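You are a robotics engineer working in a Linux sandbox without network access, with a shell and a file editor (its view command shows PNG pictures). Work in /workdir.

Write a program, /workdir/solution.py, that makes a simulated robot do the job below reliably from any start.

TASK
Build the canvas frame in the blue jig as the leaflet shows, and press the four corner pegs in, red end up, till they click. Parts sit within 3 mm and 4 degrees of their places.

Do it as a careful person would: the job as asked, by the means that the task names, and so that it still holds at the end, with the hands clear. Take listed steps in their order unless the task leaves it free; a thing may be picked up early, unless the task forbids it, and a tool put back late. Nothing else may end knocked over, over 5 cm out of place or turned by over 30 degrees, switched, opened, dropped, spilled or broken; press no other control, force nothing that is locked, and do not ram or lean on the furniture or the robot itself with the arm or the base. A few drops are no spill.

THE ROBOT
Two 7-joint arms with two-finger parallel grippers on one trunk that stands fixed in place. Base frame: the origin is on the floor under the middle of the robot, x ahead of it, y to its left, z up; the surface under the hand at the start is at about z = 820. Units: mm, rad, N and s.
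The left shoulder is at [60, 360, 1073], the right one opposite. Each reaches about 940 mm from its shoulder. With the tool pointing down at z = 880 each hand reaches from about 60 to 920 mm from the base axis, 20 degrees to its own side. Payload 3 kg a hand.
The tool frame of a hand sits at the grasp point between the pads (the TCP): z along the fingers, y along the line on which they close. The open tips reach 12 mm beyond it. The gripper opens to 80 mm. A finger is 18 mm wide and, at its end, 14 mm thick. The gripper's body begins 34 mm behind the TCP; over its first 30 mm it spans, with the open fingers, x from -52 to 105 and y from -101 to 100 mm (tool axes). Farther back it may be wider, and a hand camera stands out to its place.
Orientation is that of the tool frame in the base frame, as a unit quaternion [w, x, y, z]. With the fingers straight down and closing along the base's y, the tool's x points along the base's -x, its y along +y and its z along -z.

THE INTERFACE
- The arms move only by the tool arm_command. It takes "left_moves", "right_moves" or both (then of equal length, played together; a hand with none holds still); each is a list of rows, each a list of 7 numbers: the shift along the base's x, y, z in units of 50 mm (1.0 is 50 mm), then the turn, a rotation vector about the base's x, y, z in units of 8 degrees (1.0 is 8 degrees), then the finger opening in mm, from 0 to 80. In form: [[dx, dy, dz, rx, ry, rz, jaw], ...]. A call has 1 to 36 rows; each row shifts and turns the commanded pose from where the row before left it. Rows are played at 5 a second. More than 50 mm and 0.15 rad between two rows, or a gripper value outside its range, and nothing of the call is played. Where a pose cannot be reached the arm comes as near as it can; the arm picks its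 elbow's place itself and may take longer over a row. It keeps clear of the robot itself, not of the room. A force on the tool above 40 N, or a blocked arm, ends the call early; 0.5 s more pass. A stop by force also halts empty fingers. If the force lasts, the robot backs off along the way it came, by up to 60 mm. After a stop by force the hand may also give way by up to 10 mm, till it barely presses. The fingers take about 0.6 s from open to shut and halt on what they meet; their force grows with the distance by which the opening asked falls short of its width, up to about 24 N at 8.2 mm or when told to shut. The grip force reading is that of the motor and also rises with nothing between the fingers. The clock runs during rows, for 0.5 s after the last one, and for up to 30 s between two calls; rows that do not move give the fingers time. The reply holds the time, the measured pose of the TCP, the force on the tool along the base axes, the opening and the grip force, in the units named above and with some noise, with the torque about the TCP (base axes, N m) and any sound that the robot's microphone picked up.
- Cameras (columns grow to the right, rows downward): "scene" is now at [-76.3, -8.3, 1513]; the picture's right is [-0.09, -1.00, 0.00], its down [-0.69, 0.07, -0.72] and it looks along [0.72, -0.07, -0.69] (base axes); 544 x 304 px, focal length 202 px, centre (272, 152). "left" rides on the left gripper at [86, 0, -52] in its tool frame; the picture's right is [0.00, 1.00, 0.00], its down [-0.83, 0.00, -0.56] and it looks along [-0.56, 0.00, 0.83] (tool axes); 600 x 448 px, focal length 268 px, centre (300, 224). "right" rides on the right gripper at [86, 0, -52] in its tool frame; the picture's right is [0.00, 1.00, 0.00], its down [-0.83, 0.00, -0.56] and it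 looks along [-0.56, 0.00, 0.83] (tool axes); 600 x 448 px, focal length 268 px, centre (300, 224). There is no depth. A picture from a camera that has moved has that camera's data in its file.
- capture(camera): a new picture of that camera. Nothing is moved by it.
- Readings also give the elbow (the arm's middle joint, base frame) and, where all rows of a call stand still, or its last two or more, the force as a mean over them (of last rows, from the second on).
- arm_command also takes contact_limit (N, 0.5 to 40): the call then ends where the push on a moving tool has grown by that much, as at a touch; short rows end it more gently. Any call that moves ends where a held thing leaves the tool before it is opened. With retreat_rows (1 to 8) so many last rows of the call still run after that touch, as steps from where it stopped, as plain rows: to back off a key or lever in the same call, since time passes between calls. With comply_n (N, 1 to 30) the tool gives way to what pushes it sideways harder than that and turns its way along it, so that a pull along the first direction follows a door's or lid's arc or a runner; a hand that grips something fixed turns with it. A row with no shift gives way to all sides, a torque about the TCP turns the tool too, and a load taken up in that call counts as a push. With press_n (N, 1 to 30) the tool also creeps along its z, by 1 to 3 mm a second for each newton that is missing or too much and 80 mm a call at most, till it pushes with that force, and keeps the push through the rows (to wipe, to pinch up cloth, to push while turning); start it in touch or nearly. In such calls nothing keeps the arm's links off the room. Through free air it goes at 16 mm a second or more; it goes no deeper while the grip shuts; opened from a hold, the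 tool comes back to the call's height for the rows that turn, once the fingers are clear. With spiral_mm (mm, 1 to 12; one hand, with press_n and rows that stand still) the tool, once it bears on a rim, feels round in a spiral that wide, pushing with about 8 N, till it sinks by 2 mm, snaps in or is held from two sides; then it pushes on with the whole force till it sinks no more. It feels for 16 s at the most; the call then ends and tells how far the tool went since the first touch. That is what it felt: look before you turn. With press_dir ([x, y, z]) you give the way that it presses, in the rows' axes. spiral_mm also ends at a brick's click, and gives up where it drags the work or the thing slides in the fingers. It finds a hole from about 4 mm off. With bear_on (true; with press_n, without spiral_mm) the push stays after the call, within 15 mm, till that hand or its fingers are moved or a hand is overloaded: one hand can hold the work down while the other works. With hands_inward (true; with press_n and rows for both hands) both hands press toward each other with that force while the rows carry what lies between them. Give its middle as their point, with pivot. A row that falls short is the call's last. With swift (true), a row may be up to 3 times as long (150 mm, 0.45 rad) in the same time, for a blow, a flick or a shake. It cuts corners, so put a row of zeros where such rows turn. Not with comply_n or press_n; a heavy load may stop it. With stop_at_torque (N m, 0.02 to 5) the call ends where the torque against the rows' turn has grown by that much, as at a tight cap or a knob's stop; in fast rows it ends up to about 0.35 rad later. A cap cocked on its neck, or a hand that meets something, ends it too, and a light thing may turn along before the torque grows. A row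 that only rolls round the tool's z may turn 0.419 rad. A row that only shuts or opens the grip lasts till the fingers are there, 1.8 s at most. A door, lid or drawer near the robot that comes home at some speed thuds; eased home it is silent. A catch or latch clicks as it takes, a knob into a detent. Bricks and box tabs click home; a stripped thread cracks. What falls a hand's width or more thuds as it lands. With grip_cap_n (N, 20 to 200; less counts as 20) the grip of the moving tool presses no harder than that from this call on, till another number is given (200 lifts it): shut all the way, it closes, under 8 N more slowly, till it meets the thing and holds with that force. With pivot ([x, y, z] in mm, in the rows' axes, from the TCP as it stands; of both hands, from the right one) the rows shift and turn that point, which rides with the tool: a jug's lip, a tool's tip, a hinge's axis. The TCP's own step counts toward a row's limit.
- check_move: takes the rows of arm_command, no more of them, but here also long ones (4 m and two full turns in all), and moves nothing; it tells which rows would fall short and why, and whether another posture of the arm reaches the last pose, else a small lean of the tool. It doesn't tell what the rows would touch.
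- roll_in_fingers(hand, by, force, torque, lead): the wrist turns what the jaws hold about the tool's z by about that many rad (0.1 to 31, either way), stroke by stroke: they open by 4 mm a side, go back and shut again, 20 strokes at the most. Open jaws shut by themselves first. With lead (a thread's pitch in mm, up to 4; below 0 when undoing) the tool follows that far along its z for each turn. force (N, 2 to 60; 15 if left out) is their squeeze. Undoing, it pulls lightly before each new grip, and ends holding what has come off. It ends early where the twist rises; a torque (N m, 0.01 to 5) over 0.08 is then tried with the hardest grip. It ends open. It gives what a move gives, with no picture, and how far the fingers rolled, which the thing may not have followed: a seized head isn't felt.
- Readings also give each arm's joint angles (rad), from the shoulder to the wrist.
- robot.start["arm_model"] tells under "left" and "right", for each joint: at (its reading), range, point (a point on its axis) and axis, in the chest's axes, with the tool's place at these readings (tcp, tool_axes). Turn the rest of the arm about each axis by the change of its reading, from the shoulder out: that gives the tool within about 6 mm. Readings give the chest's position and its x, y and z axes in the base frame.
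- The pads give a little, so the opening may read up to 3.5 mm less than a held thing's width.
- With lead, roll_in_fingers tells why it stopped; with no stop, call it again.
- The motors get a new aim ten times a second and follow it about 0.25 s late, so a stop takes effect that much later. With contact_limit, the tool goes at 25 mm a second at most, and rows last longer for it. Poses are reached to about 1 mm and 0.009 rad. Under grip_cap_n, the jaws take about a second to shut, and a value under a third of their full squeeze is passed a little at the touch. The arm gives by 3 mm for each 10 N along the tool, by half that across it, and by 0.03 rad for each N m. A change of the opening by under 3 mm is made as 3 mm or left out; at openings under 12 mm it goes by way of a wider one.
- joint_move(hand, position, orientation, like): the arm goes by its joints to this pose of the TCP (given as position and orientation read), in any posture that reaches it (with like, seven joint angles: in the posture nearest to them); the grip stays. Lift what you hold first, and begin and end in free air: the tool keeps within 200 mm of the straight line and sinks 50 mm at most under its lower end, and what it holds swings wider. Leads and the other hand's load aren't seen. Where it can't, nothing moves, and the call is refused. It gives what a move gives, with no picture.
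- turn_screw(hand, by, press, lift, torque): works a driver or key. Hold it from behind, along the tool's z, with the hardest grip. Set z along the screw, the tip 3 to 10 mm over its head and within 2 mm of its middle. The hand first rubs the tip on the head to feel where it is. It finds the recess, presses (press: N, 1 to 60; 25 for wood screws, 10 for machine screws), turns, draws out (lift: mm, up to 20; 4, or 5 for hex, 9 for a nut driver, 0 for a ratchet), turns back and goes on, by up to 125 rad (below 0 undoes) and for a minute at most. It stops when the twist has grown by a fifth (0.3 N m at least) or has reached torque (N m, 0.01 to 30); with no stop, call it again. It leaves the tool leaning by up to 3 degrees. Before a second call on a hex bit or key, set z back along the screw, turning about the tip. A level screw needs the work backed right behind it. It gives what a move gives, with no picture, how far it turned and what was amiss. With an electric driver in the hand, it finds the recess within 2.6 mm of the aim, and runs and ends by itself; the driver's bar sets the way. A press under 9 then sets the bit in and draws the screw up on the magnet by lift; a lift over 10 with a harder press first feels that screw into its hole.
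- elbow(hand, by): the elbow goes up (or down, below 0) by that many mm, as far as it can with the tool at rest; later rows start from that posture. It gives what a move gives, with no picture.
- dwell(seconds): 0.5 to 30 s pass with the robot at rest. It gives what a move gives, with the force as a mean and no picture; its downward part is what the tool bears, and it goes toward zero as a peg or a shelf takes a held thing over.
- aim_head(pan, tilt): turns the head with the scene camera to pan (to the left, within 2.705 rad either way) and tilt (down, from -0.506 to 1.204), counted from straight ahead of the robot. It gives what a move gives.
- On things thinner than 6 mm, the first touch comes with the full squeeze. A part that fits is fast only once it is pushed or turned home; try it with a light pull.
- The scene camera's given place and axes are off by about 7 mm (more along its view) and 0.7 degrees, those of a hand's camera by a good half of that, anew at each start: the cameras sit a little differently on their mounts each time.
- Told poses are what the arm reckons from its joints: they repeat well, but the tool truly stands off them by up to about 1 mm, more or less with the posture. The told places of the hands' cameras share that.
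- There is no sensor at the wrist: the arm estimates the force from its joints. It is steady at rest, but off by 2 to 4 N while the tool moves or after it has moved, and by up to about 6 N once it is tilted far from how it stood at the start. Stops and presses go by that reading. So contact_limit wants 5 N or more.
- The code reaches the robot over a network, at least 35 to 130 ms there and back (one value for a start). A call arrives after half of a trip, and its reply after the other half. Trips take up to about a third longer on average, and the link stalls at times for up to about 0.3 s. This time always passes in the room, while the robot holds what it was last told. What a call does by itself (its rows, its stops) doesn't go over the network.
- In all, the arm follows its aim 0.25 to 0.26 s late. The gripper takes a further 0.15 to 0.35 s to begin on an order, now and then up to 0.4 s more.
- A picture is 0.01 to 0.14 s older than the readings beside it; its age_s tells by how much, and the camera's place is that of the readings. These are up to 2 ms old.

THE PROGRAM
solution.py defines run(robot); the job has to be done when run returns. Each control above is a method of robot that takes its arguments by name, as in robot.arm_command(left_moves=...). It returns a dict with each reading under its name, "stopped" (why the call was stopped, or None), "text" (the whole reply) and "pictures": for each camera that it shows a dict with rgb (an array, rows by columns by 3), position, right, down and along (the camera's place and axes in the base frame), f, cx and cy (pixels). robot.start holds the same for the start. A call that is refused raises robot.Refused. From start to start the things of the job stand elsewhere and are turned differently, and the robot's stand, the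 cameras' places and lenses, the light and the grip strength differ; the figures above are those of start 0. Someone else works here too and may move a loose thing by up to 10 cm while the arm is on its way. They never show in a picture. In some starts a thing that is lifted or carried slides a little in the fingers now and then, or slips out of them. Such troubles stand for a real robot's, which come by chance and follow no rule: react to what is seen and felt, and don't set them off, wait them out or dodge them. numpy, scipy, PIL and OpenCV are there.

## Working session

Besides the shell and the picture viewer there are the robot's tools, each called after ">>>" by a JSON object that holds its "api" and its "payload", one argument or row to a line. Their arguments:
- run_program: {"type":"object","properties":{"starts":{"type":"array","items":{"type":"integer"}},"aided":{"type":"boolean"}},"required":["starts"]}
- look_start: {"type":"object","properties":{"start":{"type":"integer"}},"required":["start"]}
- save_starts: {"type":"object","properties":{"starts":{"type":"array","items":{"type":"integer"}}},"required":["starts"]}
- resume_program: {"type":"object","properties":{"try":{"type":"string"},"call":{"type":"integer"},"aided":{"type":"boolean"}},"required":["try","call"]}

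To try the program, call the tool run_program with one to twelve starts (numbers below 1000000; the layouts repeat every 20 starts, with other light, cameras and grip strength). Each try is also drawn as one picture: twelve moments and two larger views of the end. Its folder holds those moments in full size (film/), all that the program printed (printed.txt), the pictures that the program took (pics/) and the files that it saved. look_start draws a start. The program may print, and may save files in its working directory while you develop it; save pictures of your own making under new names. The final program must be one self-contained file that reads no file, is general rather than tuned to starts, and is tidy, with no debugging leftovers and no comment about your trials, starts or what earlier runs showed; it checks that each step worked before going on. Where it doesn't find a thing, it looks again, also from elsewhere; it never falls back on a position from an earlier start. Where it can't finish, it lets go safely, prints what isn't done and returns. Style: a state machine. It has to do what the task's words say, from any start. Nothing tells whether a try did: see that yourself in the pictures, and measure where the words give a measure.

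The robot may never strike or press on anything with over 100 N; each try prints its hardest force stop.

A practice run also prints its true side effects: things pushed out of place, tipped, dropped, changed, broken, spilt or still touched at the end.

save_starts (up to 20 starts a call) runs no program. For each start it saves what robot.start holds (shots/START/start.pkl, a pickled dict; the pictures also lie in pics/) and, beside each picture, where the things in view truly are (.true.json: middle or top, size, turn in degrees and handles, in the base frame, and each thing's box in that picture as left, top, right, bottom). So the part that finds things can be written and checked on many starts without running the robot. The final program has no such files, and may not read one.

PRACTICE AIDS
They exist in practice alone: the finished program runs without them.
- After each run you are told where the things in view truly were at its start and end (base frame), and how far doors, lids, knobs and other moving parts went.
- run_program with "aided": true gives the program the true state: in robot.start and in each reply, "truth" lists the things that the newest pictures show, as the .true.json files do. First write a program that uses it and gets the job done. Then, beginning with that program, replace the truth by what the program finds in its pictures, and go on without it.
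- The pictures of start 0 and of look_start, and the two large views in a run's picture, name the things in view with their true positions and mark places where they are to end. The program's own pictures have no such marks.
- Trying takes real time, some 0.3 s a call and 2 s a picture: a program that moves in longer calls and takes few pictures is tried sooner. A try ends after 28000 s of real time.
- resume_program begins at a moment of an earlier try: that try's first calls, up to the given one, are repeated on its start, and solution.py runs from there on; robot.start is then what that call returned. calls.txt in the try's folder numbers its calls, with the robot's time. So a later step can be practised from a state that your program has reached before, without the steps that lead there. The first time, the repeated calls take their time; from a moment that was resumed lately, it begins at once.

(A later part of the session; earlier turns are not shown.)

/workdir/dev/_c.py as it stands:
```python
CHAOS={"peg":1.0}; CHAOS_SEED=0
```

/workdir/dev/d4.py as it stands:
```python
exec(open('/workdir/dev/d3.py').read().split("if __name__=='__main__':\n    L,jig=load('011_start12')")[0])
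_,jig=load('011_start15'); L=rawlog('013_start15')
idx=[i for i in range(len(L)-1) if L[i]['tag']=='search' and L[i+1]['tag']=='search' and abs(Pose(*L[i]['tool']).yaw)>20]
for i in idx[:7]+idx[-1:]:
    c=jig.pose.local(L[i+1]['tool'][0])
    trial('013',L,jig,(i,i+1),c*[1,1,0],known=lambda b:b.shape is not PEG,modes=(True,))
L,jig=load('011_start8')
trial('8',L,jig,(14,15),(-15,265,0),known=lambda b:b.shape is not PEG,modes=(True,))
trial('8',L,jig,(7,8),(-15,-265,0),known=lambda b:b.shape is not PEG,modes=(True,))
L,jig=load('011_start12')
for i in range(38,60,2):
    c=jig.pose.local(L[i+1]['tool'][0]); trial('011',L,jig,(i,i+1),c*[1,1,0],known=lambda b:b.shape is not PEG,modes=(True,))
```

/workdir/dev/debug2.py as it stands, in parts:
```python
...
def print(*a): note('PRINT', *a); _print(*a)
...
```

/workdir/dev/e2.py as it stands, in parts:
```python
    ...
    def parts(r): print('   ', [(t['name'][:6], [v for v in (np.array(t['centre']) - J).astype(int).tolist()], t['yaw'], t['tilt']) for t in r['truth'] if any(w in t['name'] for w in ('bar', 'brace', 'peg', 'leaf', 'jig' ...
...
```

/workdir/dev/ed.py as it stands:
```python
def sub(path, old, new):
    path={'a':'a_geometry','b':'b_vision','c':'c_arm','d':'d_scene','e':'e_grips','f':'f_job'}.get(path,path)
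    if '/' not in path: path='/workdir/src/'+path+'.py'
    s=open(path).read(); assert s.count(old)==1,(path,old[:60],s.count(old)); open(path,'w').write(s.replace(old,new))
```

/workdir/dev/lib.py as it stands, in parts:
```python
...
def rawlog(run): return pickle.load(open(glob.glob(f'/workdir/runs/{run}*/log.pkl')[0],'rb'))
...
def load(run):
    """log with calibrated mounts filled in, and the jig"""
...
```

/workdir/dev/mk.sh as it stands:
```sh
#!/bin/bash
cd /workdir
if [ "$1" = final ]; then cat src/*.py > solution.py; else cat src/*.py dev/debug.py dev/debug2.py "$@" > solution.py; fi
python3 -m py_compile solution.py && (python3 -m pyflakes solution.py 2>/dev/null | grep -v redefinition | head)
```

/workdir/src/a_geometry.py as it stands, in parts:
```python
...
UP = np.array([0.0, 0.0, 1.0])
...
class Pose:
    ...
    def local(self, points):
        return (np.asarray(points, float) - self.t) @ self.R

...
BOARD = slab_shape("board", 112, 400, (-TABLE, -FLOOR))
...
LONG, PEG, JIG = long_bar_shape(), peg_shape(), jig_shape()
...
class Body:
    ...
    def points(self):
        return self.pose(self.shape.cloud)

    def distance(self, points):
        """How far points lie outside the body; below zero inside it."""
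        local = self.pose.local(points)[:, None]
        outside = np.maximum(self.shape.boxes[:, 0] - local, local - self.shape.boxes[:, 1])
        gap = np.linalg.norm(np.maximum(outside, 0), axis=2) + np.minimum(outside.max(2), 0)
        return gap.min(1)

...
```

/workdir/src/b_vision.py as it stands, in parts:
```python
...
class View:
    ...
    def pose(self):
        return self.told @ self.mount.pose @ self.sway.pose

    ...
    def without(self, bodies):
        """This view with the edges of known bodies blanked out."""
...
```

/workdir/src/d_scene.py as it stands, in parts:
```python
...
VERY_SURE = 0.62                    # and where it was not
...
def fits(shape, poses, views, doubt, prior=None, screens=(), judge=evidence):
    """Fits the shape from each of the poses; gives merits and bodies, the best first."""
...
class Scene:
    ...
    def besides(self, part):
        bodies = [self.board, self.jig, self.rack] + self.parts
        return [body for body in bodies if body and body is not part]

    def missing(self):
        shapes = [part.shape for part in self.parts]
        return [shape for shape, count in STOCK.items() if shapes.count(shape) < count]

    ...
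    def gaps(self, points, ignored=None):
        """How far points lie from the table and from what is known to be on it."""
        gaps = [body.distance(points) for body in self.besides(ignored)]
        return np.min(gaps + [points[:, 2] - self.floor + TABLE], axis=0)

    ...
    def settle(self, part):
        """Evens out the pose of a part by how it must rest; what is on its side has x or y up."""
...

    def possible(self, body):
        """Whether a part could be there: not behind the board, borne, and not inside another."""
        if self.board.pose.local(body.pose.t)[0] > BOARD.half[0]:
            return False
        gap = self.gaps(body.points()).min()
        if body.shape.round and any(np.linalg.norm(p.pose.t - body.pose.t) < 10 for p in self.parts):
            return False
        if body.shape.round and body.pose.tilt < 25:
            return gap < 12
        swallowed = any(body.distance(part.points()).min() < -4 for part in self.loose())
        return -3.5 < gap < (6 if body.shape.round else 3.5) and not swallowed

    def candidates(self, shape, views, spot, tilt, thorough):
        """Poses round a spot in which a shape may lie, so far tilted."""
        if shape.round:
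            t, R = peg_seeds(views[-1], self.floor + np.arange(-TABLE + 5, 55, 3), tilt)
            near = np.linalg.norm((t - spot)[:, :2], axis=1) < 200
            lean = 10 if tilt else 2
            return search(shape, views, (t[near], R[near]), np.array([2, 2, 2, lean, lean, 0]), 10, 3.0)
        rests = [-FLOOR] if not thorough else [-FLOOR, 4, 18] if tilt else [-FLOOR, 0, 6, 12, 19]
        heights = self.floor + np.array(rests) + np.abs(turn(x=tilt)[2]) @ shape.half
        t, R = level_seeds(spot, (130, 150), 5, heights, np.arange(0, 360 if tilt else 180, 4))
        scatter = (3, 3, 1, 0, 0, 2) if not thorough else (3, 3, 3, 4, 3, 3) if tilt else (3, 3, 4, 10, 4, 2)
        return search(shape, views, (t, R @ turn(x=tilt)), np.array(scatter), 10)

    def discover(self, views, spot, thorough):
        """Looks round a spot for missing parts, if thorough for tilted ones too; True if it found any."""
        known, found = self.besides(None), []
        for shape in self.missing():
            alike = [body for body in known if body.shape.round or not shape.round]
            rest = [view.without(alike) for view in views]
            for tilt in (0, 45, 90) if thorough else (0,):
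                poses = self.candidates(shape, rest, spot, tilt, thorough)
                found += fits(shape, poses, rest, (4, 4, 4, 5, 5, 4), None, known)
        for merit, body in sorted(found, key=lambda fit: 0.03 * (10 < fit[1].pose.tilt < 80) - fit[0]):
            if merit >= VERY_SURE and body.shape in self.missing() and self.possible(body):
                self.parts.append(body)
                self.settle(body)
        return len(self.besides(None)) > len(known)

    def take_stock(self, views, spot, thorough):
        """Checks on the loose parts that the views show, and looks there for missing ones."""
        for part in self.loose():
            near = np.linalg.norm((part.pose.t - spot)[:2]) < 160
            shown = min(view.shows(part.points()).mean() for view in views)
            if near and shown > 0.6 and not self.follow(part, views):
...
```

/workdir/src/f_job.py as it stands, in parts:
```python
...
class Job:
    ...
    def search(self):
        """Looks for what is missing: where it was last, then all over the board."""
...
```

```bash
cd /workdir; cat dev/d3.py dev/debug.py dev/debug2.py; time python3 dev/d4.py 2>&1 | tail -80
```

```text
exec(open('/workdir/dev/d1.py').read().split("if __name__")[0].replace("sc.jig=jig;","sc.jig=jig; sc.board=Body(BOARD,jig.pose);").replace("f\"{b.shape.name[:2]}{m:.2f}\"","f\"{b.shape.name[:2]}{m:.2f}t{b.pose.tilt:.0f}\""))
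if __name__=='__main__':
    L,jig=load('011_start12')
    for i in range(38,50,2):
        c=jig.pose.local(L[i+1]['tool'][0]); trial('011',L,jig,(i,i+1),c*[1,1,0],known=lambda b:b.shape is not BRACE,modes=(True,))


# ======== development only
import pickle, time as _time
np.set_printoptions(suppress=True, linewidth=200, precision=1)
_OUT = open('out.txt', 'w'); _LOG = []; _NOW = {'t': 0, 'truth': []}
def note(*a): _OUT.write(f"[{_NOW['t']:.0f}] " + ' '.join(map(str, a)) + '\n'); _OUT.flush()
_WALL = {}; _T0 = _time.time()
class _Spy:
    def __init__(s, robot): s.r = robot; s.start = robot.start; s.Refused = robot.Refused; s.n = 0
    def __getattr__(s, name):
        def call(**kw):
            t0 = _time.time(); r = getattr(s.r, name)(**kw); s.n += 1; _WALL[name] = _WALL.get(name, 0) + _time.time() - t0
            _NOW['t'] = r.get('time', _NOW['t']); _NOW['truth'] = r.get('truth', _NOW['truth']); _NOW['n'] = s.n
            if name == 'capture': _NOW['pic'] = r['pictures'][kw['camera']]
            else:
                extra = [l[:70] for l in r['text'].split('\n') if not l.startswith(('left', 'right', 'chest', 'time', 'head pan', 'stops so far', 'stopped: the force on the tool changed', 'force, mean'))]
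                extra = [l for l in extra if 'changed by as m' not in l]
                if extra: note('   call', s.n, *extra)
            return r
        return call
_look = Arm.look
def _spy_look(self):
    v = _look(self); v.index = len(_LOG)
    _LOG.append(dict(hand=self.side, pic=_NOW['pic'], tool=(v.tool.t, v.tool.R), opening=v.opening, truth=_NOW['truth'], t=_NOW['t'], call=_NOW['n'], tag=_NOW.get('state', ''), mount=(self.mount.pose.t, self.mount.pose.R)))
    return v
Arm.look = _spy_look
def _save(): note('WALL', _time.strftime('%H:%M:%S', _time.gmtime(_T0)), round(_time.time() - _T0), 'cpu', round(_time.process_time()), {k: round(v) for k, v in _WALL.items()}); pickle.dump(_LOG, open('log.pkl', 'wb'))
def _rel(job, p): return np.round(p - (job.scene.jig.pose.t if job.scene.jig else 0), 1)
def _true(job, shape=None, near=None):
    key = {'long bar': 'long', 'short bar': 'short', 'cross brace': 'brace', 'peg': 'peg'}
    T = [t for t in _NOW['truth'] if any(k in t['name'] for k in ([key[shape.name]] if shape else key.values())) and 'rack' not in t['name']]
    if near is not None: T = sorted(T, key=lambda t: np.linalg.norm(np.array(t['centre']) - near))[:1]
    return ' '.join(f"{t['name'].split()[0 if 'peg' not in t['name'] else 1][:2]}{_rel(job, np.array(t['centre'])).round().astype(int)}y{t['yaw']:.0f}t{t['tilt']}" for t in T)
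def _true_held(j, view):
    key = {'long bar': 'long', 'short bar': 'short', 'cross brace': 'brace', 'peg': 'corner peg'}[j.part.shape.name]
    T = sorted([t for t in _NOW['truth'] if key in t['name']], key=lambda t: np.linalg.norm(np.array(t['centre']) - view.tool.t))[:1]
    return ' '.join(f"err{(j.part.pose.t - t['centre'])} t{t['tilt']}" for t in T)
_JOB = []
def _wrap(cls, name, after):
    f = getattr(cls, name)
    def g(self, *a, **k):
        r = f(self, *a, **k); after(self, r, *a, **k); return r
    setattr(cls, name, g)
for _s in State:
    if _s is State.END: continue
    def _mk(name, f):
        def g(self):
            _NOW['state'] = name
            if name != 'choose': note(name.upper(), self.slot.name if self.slot else '', self.arm.side[0] if self.arm else '', f"#{_NOW.get('n')} pic{len(_LOG)}")
            return f(self)
        return g
    setattr(Job, _s.name.lower(), _mk(_s.name.lower(), getattr(Job, _s.name.lower())))
def _desc(b): return f"{b.shape.name[:5]} {_rel(_JOB[0], b.pose.t)} y{b.pose.yaw:.1f} t{b.pose.tilt:.1f}"
_fits = fits; _ALL = []
def fits(*a, **k):
    r = _fits(*a, **k); _ALL.extend(r); _NOW['merit'] = r[0][0] if r else 0; return r
_wrap(Scene, 'follow', lambda s, r, part, views, *a: note('  follow', r, _desc(part), f"m{_NOW['merit']:.2f}", '|', _true(_JOB[0], part.shape, part.pose.t)))
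_disc = Scene.discover
def _discover(s, views, spot, th):
    _ALL.clear(); r = _disc(s, views, spot, th)
    for m, b in _ALL:
        if b in s.parts: note('  discover', th, _desc(b), f"m{m:.2f}", '|', _true(_JOB[0], b.shape, b.pose.t))
    if not r:
        rest = sorted([f for f in _ALL if f[0] > .4], key=lambda f: -f[0])[:2]
        note('  nothing more', th, [x.name[:2] for x in s.missing()], *[f"{_desc(b)} m{m:.2f} {s.possible(b)}" for m, b in rest])
    return r
Scene.discover = _discover
_wrap(Scene, 'calibrate', lambda s, r, views, e: note('  calib', r, s.jig.pose.t, round(s.jig.pose.yaw, 2), np.round([support(s.jig, [v]) for v in views], 2).tolist()))
_wrap(Job, 'see_held', lambda j, r, view: note('  held', r, f"m{_NOW['merit']:.2f}", (j.held @ j.grip.hold).t, rotation_vector(j.held.R @ j.grip.hold.R), 'w', j.arm.width, '|', _true_held(j, view)))
_wrap(Job, 'sight', lambda j, r: note('  sight miss', (r.t - j.part.pose.t), rotation_vector(r.R @ j.part.pose.R.T), 'goal', _rel(j, r.t)))
_wrap(Job, 'lower', lambda j, r, pose, f: note('  lowered', _rel(j, r.t), 'miss', pose.t - r.t, rotation_vector(pose.R @ r.R.T), 'F', j.arm.reading[j.arm.side + '_force'], '|', _true(j, j.part.shape, r.t)))
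_wrap(Job, 'press', lambda j, r: note('  pressed', j.slot.done, _desc(j.slot.part) if j.slot.part else None, '|', _true(j, PEG, j.arm.tool.t)))
_wrap(Job, 'inspect', lambda j, r: note('  END', _true(j)))
_wrap(Job, 'search', lambda j, r: note('  ALL', _true(j)))
_wrap(Job, 'grasp', lambda j, r: note('  grip', r.name, j.grip.hold.t, 'up', j.grip.up, 'w', j.grip.width, j.arm.width, 'yaw', round(j.arm.tool.yaw), 'lean', round(180 - j.arm.tool.tilt)))
_wrap(Job, 'carry', lambda j, r: note('  carried', _desc(j.part), 'aside', j.aside is not None and _rel(j, j.aside.t), 'yaw', round(j.arm.tool.yaw), 'lean', round(180 - j.arm.tool.tilt)))
_wrap(Job, 'shove', lambda j, r: note('  shoved', j.push.drag, _desc(j.push.thing), j.push.shift, 'at', _rel(j, j.push.tool.t)))
_wrap(Scene, 'refind_frame', lambda s, r, v: note('  refound', s.jig.pose.t, s.jig.pose.yaw, [x.name for x in s.slots if x.part]))
_print = print
def print(*a): note('PRINT', *a); _print(*a)
def run(robot):
    job = Job(_Spy(robot)); _JOB.append(job)
    try: job.run()
    except Exception:
        import traceback; note(traceback.format_exc()); raise
    finally: _save()
013 (3, 4) pe0.81t0X[-51  80  21] pe0.69t0X[ 69 234  18] /pe0.23t47X | 2s
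013 (14, 15) pe0.87t0(0.6) pe0.87t0(2.5) pe0.87t0(2.8) pe0.65t37X[ 91 302   8] / | 1s
013 (25, 26) pe0.83t0X[ 44 127   6] pe0.89t17(4.2) /pe0.35t5X | 2s
013 (27, 28) pe0.85t0(1.2) pe0.65t0X[ 69 335  19] /pe0.39t135X | 2s
013 (29, 30) pe0.88t0(1.8) pe0.87t0(1.1) pe0.75t0(2.5) pe0.73t36X[ 42 131  26] / | 1s
013 (31, 32) pe0.76t0X[ 72 333  19] pe0.88t0(0.3) / | 2s
013 (33, 34) pe0.86t0(0.3) pe0.70t0X[ 71 336  17] pe0.68t0X[ 49 125   3] pe0.63t0X[ 61 326  27] / | 1s
013 (112, 113) pe0.85t0(0.6) pe0.64t0X[ 67 105  20] pe0.74t90(0.8) /pe0.36t123X | 2s
8 (14, 15) pe0.87t0(0.6) pe0.87t0(0.7) pe0.87t0(0.8) pe0.87t0(0.6) / | 1s
8 (7, 8) /pe0.14t10X | 1s
011 (38, 39) /pe0.26t7X | 1s
011 (40, 41) /pe0.27t18X | 1s
011 (42, 43) /pe0.23t138X | 1s
011 (44, 45) /pe0.22t88X | 1s
011 (46, 47) pe0.80t0(2.8) pe0.69t0X[ 74 182  16] /pe0.42t105X | 2s
011 (48, 49) /pe0.33t93X | 1s
011 (50, 51) /pe0.11t6X | 1s
011 (52, 53) pe0.87t0(0.9) pe0.87t0(0.8) pe0.85t0(0.7) pe0.71t38X[ 77 240  21] / | 1s
011 (54, 55) pe0.73t0X[ 71 239  14] pe0.68t0X[ 72 188  14] /pe0.25t8X | 2s
011 (56, 57) pe0.87t0(1.1) pe0.86t0(0.7) pe0.86t0(0.8) pe0.83t0(1.4) / | 1s
011 (58, 59) pe0.81t0(2.1) pe0.75t0(3.9) pe0.67t0(1.1) /pe0.13t7X | 2s
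real	0m29.483s
user	0m28.914s
sys	0m0.523s
```

```bash
cd /workdir; cat dev/d1.py; python3 - <<'E'
exec(open('/workdir/dev/lib.py').read())
_,jig=load('011_start15'); L=rawlog('013_start15')
for i in (4,15,26,28,30,32,34,113):
    l=L[i]
    print(i,jig.pose.local(l['tool'][0]).round(),[ (jig.pose.local(np.array(t['centre'])).round().tolist(),t['tilt']) for t in l['truth'] if t['name']=='corner peg'])
E
```

```text
exec(open('/workdir/dev/lib.py').read())
_f=fits; NOW=[]
def fits(*a,**k):
    r=_f(*a,**k); NOW.extend(r); return r
def trial(name,L,jig,idx,spot,known=lambda b:False,modes=(False,True),extra=()):
    sc=Scene(); sc.jig=jig; views=[mkview(L[i]) for i in idx]; T=true_bodies(L[idx[-1]])
    sc.parts=[b for b in T if known(b)]+list(extra)
    out=[]; t0=time.time()
    def desc(m,b):
        d=min([np.linalg.norm(t.pose.t-b.pose.t) for t in T if t.shape is b.shape]+[99])
        return f"{b.shape.name[:2]}{m:.2f}"+(f"({d:.1f})" if d<5 else "X"+(str(jig.pose.local(b.pose.t).round().astype(int)) if m>.45 else ''))
    for hard in modes:
        while True:
            NOW.clear(); ok=sc.discover(views,jig.pose(spot),hard)
            out+=[desc(m,b) for m,b in NOW if b in sc.parts]
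            if not ok:
                rest=sorted([(m,b) for m,b in NOW if sc.possible(b)],key=lambda x:-x[0])
                out.append('/'+(desc(*rest[0]) if rest else '')+' |'); break
    print(name,idx,' '.join(out),f'{time.time()-t0:.0f}s',flush=True)
    return sc,views
if __name__=='__main__':
  for r in R8:
    L,jig=load(r)
    trial(r,L,jig,(12,13),(-15,265,0),modes=(False,)); trial(r,L,jig,(28,29),(-15,-265,0),modes=(False,))
  L,jig=load('009_start4')
  trial('009',L,jig,(7,8),(-15,-265,0)); trial('009',L,jig,(14,15),(-15,265,0))
  for i in range(42,64,2):
    c=jig.pose.local(L[i+1]['tool'][0]); trial('009',L,jig,(i,i+1),c*[1,1,0],known=lambda b:abs(b.pose.t[0]-645)<3 and b.shape is LONG)
4 [-61.  69. 150.] [([80.0, 345.0, 10.0], 0), ([80.0, 293.0, 10.0], 0), ([80.0, 241.0, 10.0], 0), ([-47.0, 79.0, 15.0], 0)]
15 [  6. 166. 150.] [([80.0, 345.0, 10.0], 0), ([80.0, 293.0, 10.0], 0), ([11.0, 172.0, 10.0], 0), ([74.0, -105.0, 15.0], 1)]
26 [ 40. 126. 150.] [([80.0, 345.0, 10.0], 0), ([41.0, 129.0, 16.0], 0), ([74.0, -105.0, 15.0], 1)]
28 [-15. 150. 150.] [([80.0, 345.0, 10.0], 0), ([41.0, 129.0, 16.0], 0), ([74.0, -105.0, 15.0], 1)]
30 [-15.   0. 150.] [([41.0, 129.0, 16.0], 0), ([-74.0, -104.0, 15.0], 1), ([74.0, -105.0, 15.0], 1)]
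32 [ 40. 130. 149.] [([80.0, 345.0, 10.0], 0), ([41.0, 129.0, 16.0], 0), ([74.0, -105.0, 15.0], 1)]
34 [-15. 150. 150.] [([80.0, 345.0, 10.0], 0), ([41.0, 129.0, 16.0], 0), ([74.0, -105.0, 15.0], 1)]
113 [-65. 125. 150.] [([-64.0, 153.0, 1.0], 90), ([74.0, 104.0, 16.0], 1), ([74.0, -104.0, 15.0], 1)]
```

```bash
cd /workdir/dev; cat > /tmp/e.py <<'E'
from ed import sub
sub('d','''    def possible(self, body):
        """Whether a part could be there: not behind the board, borne, and not inside another."""
        if self.board.pose.local(body.pose.t)[0] > BOARD.half[0]:
            return False
        gap = self.gaps(body.points()).min()
        if body.shape.round and any(np.linalg.norm(p.pose.t - body.pose.t) < 10 for p in self.parts):
            return False
        if body.shape.round and body.pose.tilt < 25:
            return gap < 12
        swallowed''','''    def footing(self, feet, play):
        """Which of these places have a surface or a hole for a peg to stand on or in."""
        solid = np.minimum(self.board.distance(feet), self.jig.distance(feet))
        return (self.gaps(feet) < play) & (solid > -play)

    def possible(self, body):
        """Whether a part could be there: not behind the board, borne, and not inside another."""
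        if self.board.pose.local(body.pose.t)[0] > BOARD.half[0]:
            return False
        if body.shape.round and any(np.linalg.norm(p.pose.t - body.pose.t) < 10 for p in self.parts):
            return False
        if body.shape.round and body.pose.tilt < 25:
            return self.footing(body.pose([(0, 0, -PEG.half[2])]), 6)[0]
        gap = self.gaps(body.points()).min()
        swallowed''')
sub('d','''            near = np.linalg.norm((t - spot)[:, :2], axis=1) < 200
            lean = 10 if tilt else 2
            return search(shape, views, (t[near], R[near]), np.array([2, 2, 2, lean, lean, 0]), 10, 3.0)
''','''            keep = np.linalg.norm((t - spot)[:, :2], axis=1) < 200
            if not tilt:
                keep &= self.footing(t - PEG.half[2] * UP, 3.5)
            scatter = (2, 2, 2, 10, 10, 0) if tilt else (2, 2, 0.7, 2, 2, 0)
            return search(shape, views, (t[keep], R[keep]), np.array(scatter), 10, 3.0)
''')
sub('d','''        """Looks round a spot for missing parts, if thorough for tilted ones too; True if it found any."""
        known, found = self.besides(None), []
        for shape in self.missing():
            alike = [body for body in known if body.shape.round or not shape.round]
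            rest = [view.without(alike) for view in views]
            for tilt in (0, 45, 90) if thorough else (0,):
                poses = self.candidates(shape, rest, spot, tilt, thorough)
                found += fits(shape, poses, rest, (4, 4, 4, 5, 5, 4), None, known)
        for merit, body in sorted(found, key=lambda fit: 0.03 * (10 < fit[1].pose.tilt < 80) - fit[0]):
            if merit >= VERY_SURE and body.shape in self.missing() and self.possible(body):
                self.parts.append(body)
                self.settle(body)
        return len(self.besides(None)) > len(known)
''','''        """Looks round a spot for missing parts, if thorough for tilted ones too; True if it found any.

        It takes one peg at a time, as two that it finds together may be the same.
        """
        known, found = self.besides(None), []
        for shape in self.missing():
            alike = [body for body in known if body.shape.round or not shape.round]
            rest = [view.without(alike) for view in views]
            for tilt in (0, 45, 90) if thorough else (0,):
                poses = self.candidates(shape, rest, spot, tilt, thorough)
                found += fits(shape, poses, rest, (4, 4, 2, 5, 5, 4), None, known)
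        for merit, body in sorted(found, key=lambda fit: 0.06 * (10 < fit[1].pose.tilt < 80) - fit[0]):
            if merit >= VERY_SURE and body.shape in self.missing() and self.possible(body):
                self.parts.append(body)
                self.settle(body)
                if body.shape.round:
                    break
        return len(self.besides(None)) > len(known)
''')
E
python3 /tmp/e.py 2>&1 || PYTHONPATH=. python3 /tmp/e.py; cd ..; time python3 dev/d4.py 2>&1 | tail -80
```

```text
Traceback (most recent call last):
  File "/tmp/e.py", line 1, in <module>
    from ed import sub
ModuleNotFoundError: No module named 'ed'
013 (3, 4) pe0.84t0X[-50  80  20] /pe0.20t7X | 2s
013 (14, 15) pe0.87t0(0.8) pe0.87t0(1.7) pe0.87t0(4.0) /pe0.24t99X | 4s
013 (25, 26) pe0.85t0(0.6) /pe0.19t12X | 2s
013 (27, 28) pe0.85t0(0.8) /pe0.15t7X | 2s
013 (29, 30) pe0.88t0(1.4) pe0.87t0(2.9) pe0.75t0(2.1) /pe0.34t6X | 3s
013 (31, 32) pe0.87t0(1.8) /pe0.17t11X | 2s
013 (33, 34) pe0.86t0(0.4) /pe0.15t5X | 2s
013 (112, 113) pe0.85t0(1.5) pe0.74t90(0.8) /pe0.30t134X | 3s
8 (14, 15) pe0.87t0(1.3) pe0.87t0(0.8) pe0.87t0(0.9) pe0.87t0(0.7) / | 4s
8 (7, 8) /pe0.14t11X | 1s
011 (38, 39) /pe0.18t7X | 1s
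011 (40, 41) /pe0.24t3X | 1s
011 (42, 43) /pe0.23t136X | 1s
011 (44, 45) /pe0.22t66X | 1s
011 (46, 47) /pe0.17t5X | 1s
011 (48, 49) /pe0.33t93X | 1s
011 (50, 51) /pe0.11t4X | 1s
011 (52, 53) pe0.87t0(0.5) pe0.87t0(1.6) pe0.85t0(0.4) /pe0.09t4X | 4s
011 (54, 55) /pe0.24t4X | 1s
011 (56, 57) pe0.86t0(0.6) pe0.86t0(0.6) pe0.86t0(0.6) pe0.84t0(1.2) / | 4s
011 (58, 59) /pe0.17t8X | 1s
real	0m40.206s
user	0m39.833s
sys	0m0.413s
```

```bash
cd /workdir; echo 'CHAOS={"peg":0.3,"long bar":1,"short bar":1,"cross brace":1}; CHAOS_SEED=0' > dev/_c.py; dev/mk.sh dev/chaos.py dev/_c.py
```

```text
(no output)
```

>>> {"api": "run_program", "payload": {
  "starts": [12,0,16],
  "aided": true
}}

```text
start 12: the program ran to its end; ended at 275 s after 148 calls; force stops 0; side effects: none; picture: runs/014_start12/film.png
truly, at the start (base frame, mm): squaring jig middle [671.0, 0.0, 855.0], turned -90.0 degrees; long frame bar middle [593.0, 268.0, 855.0], turned -90.0 degrees; short frame bar middle [671.0, -190.0, 855.0], turned 0.0 degrees; long frame bar middle [668.0, 268.0, 855.0], turned -90.0 degrees; short frame bar middle [671.0, -340.0, 855.0], turned 0.0 degrees; cross brace middle [671.0, -265.0, 855.0], turned 0.0 degrees; corner peg middle [751.0, 345.0, 860.0], turned -90.0 degrees; corner peg middle [751.0, 293.0, 860.0], turned -90.0 degrees; corner peg middle [751.0, 241.0, 860.0], turned -90.0 degrees; corner peg middle [751.0, 189.0, 860.0], turned -90.0 degrees; sponge middle [623.0, -475.0, 838.0]; tube cap middle [588.0, 421.0, 841.0], turned 91.0 degrees; tube cap middle [636.0, 421.0, 841.0], turned 91.0 degrees; frame parts board middle [671.0, 0.0, 837.0], turned -90.0 degrees; tube cap middle [684.0, 421.0, 841.0], turned 91.0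 degrees; paint tube middle [588.0, 492.0, 831.0], turned 91.0 degrees
truly, at the end (base frame, mm): squaring jig middle [671.0, 0.0, 855.0], turned -90.0 degrees; long frame bar middle [597.0, 0.0, 861.0], turned -90.0 degrees; short frame bar middle [671.0, -190.0, 855.0], turned 0.0 degrees; long frame bar middle [745.0, 0.0, 861.0], turned -90.0 degrees; short frame bar middle [671.0, -340.0, 855.0], turned 0.0 degrees; cross brace middle [661.0, -117.0, 870.0], turned -2.0 degrees; corner peg middle [751.0, 345.0, 860.0], turned -90.0 degrees; corner peg middle [751.0, 293.0, 860.0], turned -90.0 degrees; corner peg middle [751.0, 241.0, 860.0], turned -90.0 degrees; corner peg middle [751.0, 189.0, 860.0], turned -90.0 degrees; tube cap middle [588.0, 421.0, 841.0], turned 91.0 degrees; paint tube middle [588.0, 492.0, 831.0], turned 91.0 degrees; sponge middle [623.0, -475.0, 838.0]; tube cap middle [636.0, 421.0, 841.0], turned 91.0 degrees; paint tube middle [636.0, 492.0, 831.0], turned 91.0 degrees; paint rag middle [621.0, -598.0, 821.0], its own corners [[553.0, -524.0, 821.0], [549.0, -662.0, 821.0], [687.0, -670.0, 821.0], [690.0, -532.0, 821.0]], 100% lying open
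truly, parts that move: studio bench spare tubes drawer slides from 0 (shut) to 523 (open) mm: 0 at the start, 0 to 0 on the way, 0 at the end
Stopping: there is no place to regrip the cross brace.
Not done: cross brace, left short bar, right short bar, far right peg, near right peg, far left peg, near left peg.

start 0: the program ran to its end; ended at 438 s after 178 calls; force stops 2, the hardest at 40 N; side effects: none; picture: runs/014_start0/film.png
truly, at the start (base frame, mm): squaring jig middle [621.0, -50.0, 855.0], turned -90.0 degrees; long frame bar middle [543.0, 218.0, 855.0], turned -90.0 degrees; short frame bar middle [621.0, -240.0, 855.0], turned 0.0 degrees; long frame bar middle [618.0, 218.0, 855.0], turned -90.0 degrees; short frame bar middle [621.0, -390.0, 855.0], turned 0.0 degrees; cross brace middle [621.0, -315.0, 855.0], turned 0.0 degrees; corner peg middle [701.0, 295.0, 860.0], turned -90.0 degrees; corner peg middle [701.0, 243.0, 860.0], turned -90.0 degrees; corner peg middle [701.0, 191.0, 860.0], turned -90.0 degrees; corner peg middle [701.0, 139.0, 860.0], turned -90.0 degrees; filbert brush middle [948.0, 203.0, 964.0], turned 126.0 degrees; muller middle [773.0, 335.0, 872.0], turned -90.0 degrees; round brush middle [938.0, 165.0, 934.0], turned -162.0 degrees; glaze cup middle [843.0, 245.0, 863.0], turned -90.0 degrees; rinsing jar middle [843.0, 135.0, 870.0], turned -90.0 degrees; tube cap middle [634.0, 371.0, 841.0], turned 91.0 degrees
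truly, at the end (base frame, mm): squaring jig middle [621.0, -50.0, 855.0], turned -90.0 degrees; long frame bar middle [547.0, -50.0, 861.0], turned -90.0 degrees; short frame bar middle [621.0, -240.0, 855.0], turned 0.0 degrees; long frame bar middle [695.0, -50.0, 861.0], turned -90.0 degrees; short frame bar middle [621.0, -390.0, 855.0], turned 0.0 degrees; cross brace middle [611.0, -209.0, 862.0], turned -1.0 degrees; corner peg middle [701.0, 295.0, 860.0], turned -90.0 degrees; corner peg middle [701.0, 243.0, 860.0], turned -90.0 degrees; corner peg middle [701.0, 191.0, 860.0], turned -90.0 degrees; corner peg middle [701.0, 139.0, 860.0], turned -90.0 degrees; paint tube middle [538.0, 442.0, 831.0], turned 91.0 degrees; tube cap middle [538.0, 371.0, 841.0], turned 91.0 degrees; sponge middle [573.0, -525.0, 838.0]; paint tube middle [586.0, 442.0, 831.0], turned 91.0 degrees; tube cap middle [586.0, 371.0, 841.0], turned 91.0 degrees; paint tube middle [634.0, 442.0, 831.0], turned 91.0 degrees
truly, parts that move: studio bench spare tubes drawer slides from 0 (shut) to 523 (open) mm: 0 at the start, 0 to 0 on the way, 0 at the end; hair dryer power switch turns from 0 (shut) to 50 (open) degrees: -0 at the start, -0 to -0 on the way, -0 at the end
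Stopping: no cross brace was found.
Not done: cross brace, left short bar, right short bar, far right peg, near right peg, far left peg, near left peg.

start 16: the program ran to its end; ended at 479 s after 270 calls; force stops 0; side effects: none; picture: runs/014_start16/film.png
truly, at the start (base frame, mm): squaring jig middle [571.0, -150.0, 855.0], turned -90.0 degrees; long frame bar middle [493.0, 118.0, 855.0], turned -90.0 degrees; short frame bar middle [571.0, -340.0, 855.0], turned 0.0 degrees; long frame bar middle [568.0, 118.0, 855.0], turned -90.0 degrees; short frame bar middle [571.0, -490.0, 855.0], turned 0.0 degrees; cross brace middle [571.0, -415.0, 855.0], turned 0.0 degrees; corner peg middle [651.0, 195.0, 860.0], turned -90.0 degrees; corner peg middle [651.0, 143.0, 860.0], turned -90.0 degrees; corner peg middle [651.0, 91.0, 860.0], turned -90.0 degrees; corner peg middle [651.0, 39.0, 860.0], turned -90.0 degrees; canvas frame leaflet middle [795.0, -295.0, 963.0], turned -90.0 degrees; frame parts board middle [571.0, -150.0, 837.0], turned -90.0 degrees; sponge middle [523.0, -625.0, 838.0]; tube cap middle [488.0, 271.0, 841.0], turned 91.0 degrees
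truly, at the end (base frame, mm): squaring jig middle [571.0, -150.0, 855.0], turned -90.0 degrees; long frame bar middle [496.0, -150.0, 861.0], turned -90.0 degrees; short frame bar middle [571.0, -46.0, 861.0], turned 0.0 degrees; long frame bar middle [645.0, -150.0, 861.0], turned -90.0 degrees; short frame bar middle [570.0, -254.0, 861.0], turned 0.0 degrees; cross brace middle [570.0, -149.0, 861.0], turned 0.0 degrees; corner peg middle [651.0, 195.0, 860.0], turned -90.0 degrees; corner peg middle [651.0, 143.0, 860.0], turned -90.0 degrees; corner peg middle [651.0, 91.0, 860.0], turned -90.0 degrees; corner peg middle [600.0, -195.0, 858.0], turned -47.0 degrees; paint tube middle [536.0, 342.0, 831.0], turned 91.0 degrees; sponge middle [523.0, -625.0, 838.0]; tube cap middle [488.0, 271.0, 841.0], turned 91.0 degrees; paint tube middle [584.0, 342.0, 831.0], turned 91.0 degrees; tube cap middle [536.0, 271.0, 841.0], turned 91.0 degrees; paint dish middle [663.0, 475.0, 830.0], turned -90.0 degrees
truly, parts that move: hair dryer power switch turns from 0 (shut) to 50 (open) degrees: -0 at the start, -0 to -0 on the way, -0 at the end
Stopping: there is no place to regrip the peg.
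Not done: far right peg, near right peg, far left peg, near left peg.
```

```bash
cd /workdir; for s in 12 0; do echo "== $s"; grep -n "" runs/014_start$s/out.txt | sed -n '/CHAOS/,$p' | grep -v "^.*call [0-9]* *$" | cut -c1-210 | tail -n 62; done
```

```text
== 12
48:[132]   follow True long  [74.3 -0.2  9.1] y89.5 t0.2 m0.84 | lo[74  0  9]y-90t0
49:[132] APPROACH near long bar l #76 pic28
50:[135]   follow True long  [-77.7 268.1   3.2] y89.8 t0.4 m0.80 | lo[-78 268   3]y-90t0
51:[137]   follow True long  [-77.6 267.9   3.1] y89.9 t0.4 m0.79 | lo[-78 268   3]y-90t0
52:[137] GRASP near long bar l #80 pic30
53:[143]   grip LIFT [-50.5   0.   13.2] up 2 w 73.7 73.3 yaw 0 lean 1
54:[143] LIFT near long bar l #83 pic30
55:[144]   held True m0.79 [ 0.1 -0.   0.2] [ 0.4 -0.3  0. ] w 73.3 | err[ 0.4 -0.2 -0.2] t0
56:[144] CARRY near long bar l #85 pic31
57:[149]   CHAOS drop at [-74.9   7.4  45.8]
58:[149] RECOVER near long bar l #86 pic31
59:[151] SEARCH near long bar l #88 pic31
60:[156]   discover True long  [-75.   57.2  17.7] y89.6 t3.9 m0.89 | lo[-75  57  17]y-90t4
61:[156]   nothing more True []
62:[156]   ALL lo[-75  57  17]y-90t4 sh[   0 -190    3]y0t0 lo[74  0  9]y-90t0 sh[   0 -340    3]y0t0 cr[   0 -265    3]y0t0 pe[ 80 345   8]y-90t0 pe[ 80 293   8]y-90t0 pe[ 80 241   8]y-90t0 pe[ 80 189   8]y-90
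63:[156] APPROACH near long bar l #92 pic33
64:[172]   follow True long  [-74.8  57.1  17.7] y89.7 t4.2 m0.86 | lo[-75  57  17]y-90t4
65:[174]   follow True long  [-74.8  57.1  17.6] y89.7 t4.2 m0.85 | lo[-75  57  17]y-90t4
66:[174] GRASP near long bar l #96 pic35
67:[179]   grip LIFT [-50.5   0.   13.2] up 2 w 73.7 73.3 yaw 0 lean 4
68:[179] LIFT near long bar l #99 pic35
69:[181]   held True m0.79 [ 0.1  0.  -0.3] [0.1 0.1 0.2] w 73.3 | err[ 0.2  0.1 -0.7] t4
70:[181] CARRY near long bar l #101 pic36
71:[183]   carried long  [-73.5  -0.3  35.8] y89.5 t0.2 aside False yaw 0 lean 0
72:[183] INSERT near long bar l #102 pic36
73:[183]   held True m0.68 [-0.   0.   1.7] [ 0.2  0.1 -0. ] w 73.3 | err[ 0.3 -0.3 -0.5] t0
74:[183]   sight miss [ -0.6   0.3 -24.7] [0.1 0.  0.2] goal [-74.2   0.    9.2]
75:[184]   held True m0.77 [-0.  -0.   1.7] [0.1 0.2 0. ] w 73.3 | err[ 0.3 -0.1 -0.7] t0
76:[184]   sight miss [ -0.4   0.1 -16.5] [-0.  -0.1  0.1] goal [-74.    0.1   9.2]
77:[188]   lowered [-74.    0.5   8.9] miss [-0.  -0.4 -2.7] [-0.  -0.1 -0.2] F [-0.8, 0.5, 9.2] | lo[-74   0   9]y-90t0
78:[189] RELEASE near long bar l #108 pic38
79:[194]   follow True long  [-74.5   0.7   9.2] y89.9 t0.3 m0.85 | lo[-74   0   9]y-90t0
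80:[194] APPROACH cross brace l #112 pic39
81:[202]   follow True cross [  -0.2 -264.8    3.6] y-0.2 t0.3 m0.92 | cr[   0 -265    3]y0t0
82:[203]   follow True cross [  -0.1 -265.2    3.7] y-0.2 t0.8 m0.70 | cr[   0 -265    3]y0t0
83:[203] GRASP cross brace r #117 pic41
84:[208]   grip LIFT [0. 0. 7.] up 2 w 26.0 25.4 yaw 0 lean 1
85:[208] LIFT cross brace r #120 pic41
86:[210]   held True m0.85 [ 0.5 -0.2  0.7] [-0.  -0.2  0.2] w 25.4 | err[-0.4 -0.3 -0.5] t0
87:[210] CARRY cross brace r #122 pic42
88:[214]   CHAOS drop at [ -10.3 -114.5   44.4]
89:[214] RECOVER cross brace r #123 pic42
90:[217] SEARCH cross brace r #125 pic42
91:[222]   follow True short [  -0.2 -190.3    3. ] y-0.2 t0.9 m0.89 | sh[   0 -190    3]y0t0
92:[222]   nothing more True ['cr'] cross [  -9.8 -118.4   17.7] y-1.0 t14.0 m0.57 True cross [ -50.1 -117.1   20. ] y-1.2 t14.0 m0.43 True
93:[239]   follow True short [  -0.1 -190.6    3.2] y-0.2 t2.4 m0.85 | sh[   0 -190    3]y0t0
94:[239]   discover True cross [ -18.7 -117.9   17.8] y-0.7 t13.9 m0.71 | cr[ -10 -118   18]y-2t14
95:[239]   nothing more True []
96:[239]   ALL lo[-74   0   9]y-90t0 sh[   0 -190    3]y0t0 lo[74  0  9]y-90t0 sh[   0 -340    3]y0t0 cr[ -10 -118   18]y-2t14 pe[ 80 345   8]y-90t0 pe[ 80 293   8]y-90t0 pe[ 80 241   8]y-90t0 pe[ 80 189   8]y-
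97:[239] APPROACH cross brace r #133 pic46
98:[252]   follow True cross [ -18.7 -117.8   16.8] y-1.3 t9.7 m0.68 | cr[ -10 -118   18]y-2t14
99:[254]   follow True cross [ -10.4 -118.    17.5] y-1.3 t8.7 m0.65 | cr[ -10 -118   18]y-2t14
100:[256]   follow True cross [  -9.8 -118.7   18.4] y-1.0 t14.3 m0.87 | cr[ -10 -118   18]y-2t14
101:[256] GRASP cross brace r #139 pic49
102:[261]   grip LIFT [0. 0. 7.] up 2 w 26.0 25.4 yaw -1 lean 8
103:[261] LIFT cross brace r #142 pic49
104:[263]   held True m0.62 [ 0.3 -0.1  0. ] [6.1 1.7 0.1] w 25.4 | err[-0.3 -1.3 -0.5] t7
105:[263] CARRY cross brace r #144 pic50
106:[263] PRINT Stopping: there is no place to regrip the cross brace.
107:[263] FINISH cross brace r #144 pic50
108:[275] PRINT Not done: cross brace, left short bar, right short bar, far right peg, near right peg, far left peg, near left peg.
109:[275] WALL 21:39:33 504 cpu 81 {'capture': 64, 'arm_command': 348, 'dwell': 6}
== 0
71:[181]   follow True long  [-76.3  93.6  19.7] y90.3 t5.1 m0.80 | lo[-76  93  21]y-90t5
72:[181] GRASP near long bar l #94 pic36
73:[186]    call 97 stopped in row 1 (left hand): the force on the tool passed its limit a
74:[186]   grip LIFT [-50.5   0.   13.2] up 2 w 73.7 73.2 yaw 0 lean 5
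75:[186] LIFT near long bar l #97 pic36
76:[187]   held True m0.76 [ 0.2 -0.1  4.6] [-0.   0.4  0.1] w 72.9 | err[-0.6  0.3 -1.6] t5
77:[187] CARRY near long bar l #99 pic37
78:[190]   carried long  [-74.3  -0.6  32.8] y90.0 t0.1 aside False yaw 0 lean 0
79:[190] INSERT near long bar l #100 pic37
80:[190]   held True m0.76 [0. 0. 0.] [ 0.1 -0.1 -0.1] w 72.9 | err[-0.6 -0.  -1.2] t0
81:[190]   sight miss [  0.3   0.4 -23.5] [-0.1  0.   0. ] goal [-74.   -0.2   9.3]
82:[191]   held True m0.80 [ 0. -0.  0.] [ 0.1 -0.1 -0.1] w 72.9 | err[-0.5  0.9 -1.4] t0
83:[191]   sight miss [  0.1  -0.5 -17.4] [-0.1 -0.  -0. ] goal [-74.1  -0.2   9.2]
84:[195]   lowered [-73.6  -0.6   9.2] miss [-0.5  0.5 -3. ] [ 0. -0. -0.] F [0.0, 0.8, 0.7] | lo[-73  -2  11]y-90t0
85:[196] RELEASE near long bar l #106 pic39
86:[200]   follow True long  [-74.7  -0.6   9.3] y90.2 t0.5 m0.81 | lo[-74  -1  11]y-90t0
87:[200] APPROACH cross brace l #109 pic40
88:[208]   follow True cross [   0.7 -264.9    4.4] y0.0 t0.7 m0.95 | cr[   0 -266    5]y0t0
89:[209]   follow True cross [   0.6 -265.     3.8] y0.0 t0.8 m0.83 | cr[   0 -266    5]y0t0
90:[209] GRASP cross brace r #114 pic42
91:[215]   grip LIFT [0. 0. 7.] up 2 w 26.0 25.5 yaw 0 lean 1
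92:[215] LIFT cross brace r #117 pic42
93:[217]   held True m0.73 [-0.3 -0.2  1. ] [-0.1  0.4 -0.1] w 25.5 | err[-0.1  0.3 -1.5] t0
94:[217] CARRY cross brace r #119 pic43
95:[221]   CHAOS drop at [  -8.9 -114.7   48.9]
96:[221] RECOVER cross brace r #120 pic43
97:[224] SEARCH cross brace r #122 pic43
98:[229]   follow True short [   0.4 -190.2    3. ] y0.1 t1.1 m0.74 | sh[   0 -191    5]y0t0
99:[229]   discover True cross [ -42.5 -158.5    9.8] y179.1 t47.3 m0.67 | cr[ -10 -160   12]y-1t133
100:[229]   nothing more True []
101:[229]   ALL lo[-74  -1  11]y-90t0 sh[   0 -191    5]y0t0 lo[74 -1 11]y-90t0 sh[   0 -341    5]y0t0 cr[ -10 -160   12]y-1t133 pe[ 80 188  10]y-90t0
102:[229] APPROACH cross brace r #126 pic45
103:[244]   follow True cross [ -41.3 -158.9   10.9] y177.8 t48.5 m0.49 | cr[ -10 -160   12]y-1t133
104:[246]   follow False cross [ -41.3 -158.9   10.9] y177.8 t48.5 m0.41 | cr[ -10 -160   12]y-1t133
105:[246] SEARCH cross brace r #130 pic47
106:[253]   follow True short [   0.3 -190.1    4.2] y-0.0 t0.9 m0.81 | sh[   0 -191    5]y0t0
107:[253]   nothing more True ['cr'] cross [  22.  -159.4   11.5] y179.8 t47.3 m0.57 True cross [  -9.6 -154.7   -2.6] y-1.3 t80.6 m0.47 False
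108:[269]   follow True short [   0.5 -190.5    3.6] y-0.0 t1.2 m0.80 | sh[   0 -191    5]y0t0
109:[269]   nothing more True ['cr'] cross [ -42.4 -158.6   10.4] y178.9 t47.2 m0.58 True cross [ -42.4 -158.6   10.7] y179.2 t47.2 m0.56 True
110:[285]   follow True short [   0.4 -190.5    4.2] y-0.0 t0.6 m0.79 | sh[   0 -191    5]y0t0
111:[285]   nothing more True ['cr'] cross [ -40.4 -159.    12.6] y-178.3 t47.3 m0.52 True cross [ -43.  -158.7   11.7] y-0.5 t47.2 m0.51 True
112:[300]   follow True short [   0.5 -189.9    3. ] y-0.2 t0.4 m0.85 | sh[   0 -191    5]y0t0
113:[300]   follow True short [   0.4 -340.2    3.7] y0.0 t0.2 m0.87 | sh[   0 -341    5]y0t0
114:[300]   nothing more True ['cr'] cross [ 113.6 -248.9   23.8] y-88.5 t45.2 m0.47 False cross [ 108.8 -248.6   29.4] y-89.3 t52.5 m0.42 False
115:[316]   follow True short [   0.8 -340.3    3.4] y-0.0 t0.1 m0.90 | sh[   0 -341    5]y0t0
116:[316]   nothing more True ['cr']
117:[333]   nothing more True ['cr']
118:[350]   nothing more True ['cr']
119:[372]   follow True peg [ 81.2 189.4   7.1] y-0.0 t0.0 m0.85 | pe[ 80 188  10]y-90t0
120:[372]   follow True peg [ 81.4 241.8   6.8] y-0.0 t0.0 m0.84 | pe[ 80 240  10]y-90t0
121:[372]   nothing more True ['cr']
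122:[387]   nothing more True ['cr']
123:[404]   follow True peg [ 81.3 188.    7.1] y-0.0 t0.0 m0.86 | pe[ 80 188  10]y-90t0
124:[404]   follow True peg [ 81.2 292.9   7. ] y-0.0 t0.0 m0.85 | pe[ 80 292  10]y-90t0
125:[404]   follow True peg [ 81.1 345.3   7.2] y-0.0 t0.0 m0.86 | pe[ 80 344  10]y-90t0
126:[404]   follow True peg [ 81.  240.6   7.3] y-0.0 t0.0 m0.86 | pe[ 80 240  10]y-90t0
127:[404]   nothing more True ['cr']
128:[422]   nothing more True ['cr']
129:[422] PRINT Stopping: no cross brace was found.
130:[422] FINISH cross brace l #176 pic69
131:[438] PRINT Not done: cross brace, left short bar, right short bar, far right peg, near right peg, far left peg, near left peg.
132:[438] WALL 21:39:33 806 cpu 213 {'capture': 94, 'arm_command': 502, 'dwell': 6}
```

```bash
cd /workdir; cat dev/j2.py; grep -v "  held\|sight\|follow True" runs/014_start16/out.txt | cut -c1-200 | sed -n '20,200p' | tail -n 45
```

```text
from lib import *
L=rawlog(sys.argv[1]); idx=list(map(int,sys.argv[2:]))
ims=[]
for i in idx:
    l=L[i]
    print(i,[(t['name'][:7],t['centre'],t['yaw'],t['tilt']) for t in l['truth'] if t['name'] in KIND or 'jig' in t['name']])
    ims.append(label(np.ascontiguousarray(l['pic']['rgb'][::-1,::-1]),i))
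mont(ims,2)
[367]   carried short [  -1.  -104.1   37.2] y0.0 t0.1 aside False yaw 0 lean 0
[367] INSERT right short bar r #203 pic68
[372]   lowered [  -1.  -104.3    9.3] miss [ 0.6 -0.3 -3.2] [ 0. -0. -0.] F [0.7, 0.1, 2.4] | sh[  -1 -104   10]y0t0
[372] RELEASE right short bar r #208 pic70
[376] APPROACH far right peg r #211 pic71
[381] GRASP far right peg r #215 pic73
[386]   grip LIFT [ 0.  0. 13.] up 2 w 12.0 10.8 yaw 0 lean 1
[386] LIFT far right peg r #218 pic73
[388] CARRY far right peg r #220 pic74
[395]   CHAOS drop at [ 31.  -63.   54.7]
[395] RECOVER far right peg r #221 pic74
[398] SEARCH far right peg r #223 pic74
[404]   discover True peg [ 31.4 -38.6   6.1] y-136.5 t90.0 m0.81 | pe[ 31 -38   7]y-47t90
[404]   nothing more True []
[404]   ALL lo[-74   0  10]y-90t0 sh[  0 104  10]y0t0 lo[74  0 10]y-90t0 sh[  -1 -104   10]y0t0 cr[-1  2 10]y0t0 pe[ 80 346   9]y-90t0 pe[ 80 294   9]y-90t0 pe[ 80 242   9]y-90t0 pe[ 31 -38   7]y-47t9
[404] APPROACH far right peg r #227 pic76
[404] SHOVE far right peg r #227 pic76
[415]   shoved True peg [ 31.4 -38.6   6.1] y-136.5 t90.0 [ -0. -15.  -0.] at [ 31.4 -38.6  24.1]
[415] SEARCH far right peg r #232 pic76
[422]   discover True peg [ 32.3 -41.7   6. ] y-137.7 t90.0 m0.83 | pe[ 32 -40   7]y-47t90
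[422]   nothing more True []
[422]   ALL lo[-74   0  10]y-90t0 sh[  0 104  10]y0t0 lo[74  0 10]y-90t0 sh[  -1 -104   10]y0t0 cr[-1  2 10]y0t0 pe[ 80 346   9]y-90t0 pe[ 80 294   9]y-90t0 pe[ 80 242   9]y-90t0 pe[ 32 -40   7]y-47t9
[422] APPROACH far right peg r #237 pic78
[422] SHOVE far right peg r #237 pic78
[432]   shoved True peg [ 32.3 -41.7   6. ] y-137.7 t90.0 [ -0. -15.  -0.] at [ 32.3 -41.7  24. ]
[432] SEARCH far right peg r #242 pic78
[440]   discover True peg [ 33.  -45.2   6. ] y-136.9 t90.0 m0.85 | pe[ 33 -44   7]y-47t90
[440]   nothing more True []
[440]   ALL lo[-74   0  10]y-90t0 sh[  0 104  10]y0t0 lo[74  0 10]y-90t0 sh[  -1 -104   10]y0t0 cr[-1  2 10]y0t0 pe[ 80 346   9]y-90t0 pe[ 80 294   9]y-90t0 pe[ 80 242   9]y-90t0 pe[ 33 -44   7]y-47t9
[440] APPROACH far right peg r #247 pic80
[440] SHOVE far right peg r #247 pic80
[450]   shoved True peg [ 33.  -45.2   6. ] y-136.9 t90.0 [-15.   0.   0.] at [ 33.  -45.2  24. ]
[450] SEARCH far right peg r #252 pic80
[457]   discover True peg [ 28.1 -45.2   6. ] y-137.9 t90.0 m0.82 | pe[ 29 -44   7]y-47t90
[457]   nothing more True []
[457]   ALL lo[-75   0  10]y-90t0 sh[  0 104  10]y0t0 lo[74  0 10]y-90t0 sh[  -1 -104   10]y0t0 cr[-1  2 10]y0t0 pe[ 80 346   9]y-90t0 pe[ 80 294   9]y-90t0 pe[ 80 242   9]y-90t0 pe[ 29 -44   7]y-47t9
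[457] APPROACH far right peg r #257 pic82
[463] GRASP far right peg r #261 pic84
[469]   grip LIFT [ 8. -0. -6.] up 0 w 12.0 10.3 yaw 43 lean 0
[469] LIFT far right peg r #264 pic84
[470] CARRY far right peg r #266 pic85
[470] PRINT Stopping: there is no place to regrip the peg.
[470] FINISH far right peg r #266 pic85
[479] PRINT Not done: far right peg, near right peg, far left peg, near left peg.
[479] WALL 21:39:33 905 cpu 107 {'capture': 104, 'arm_command': 678, 'dwell': 13}
```

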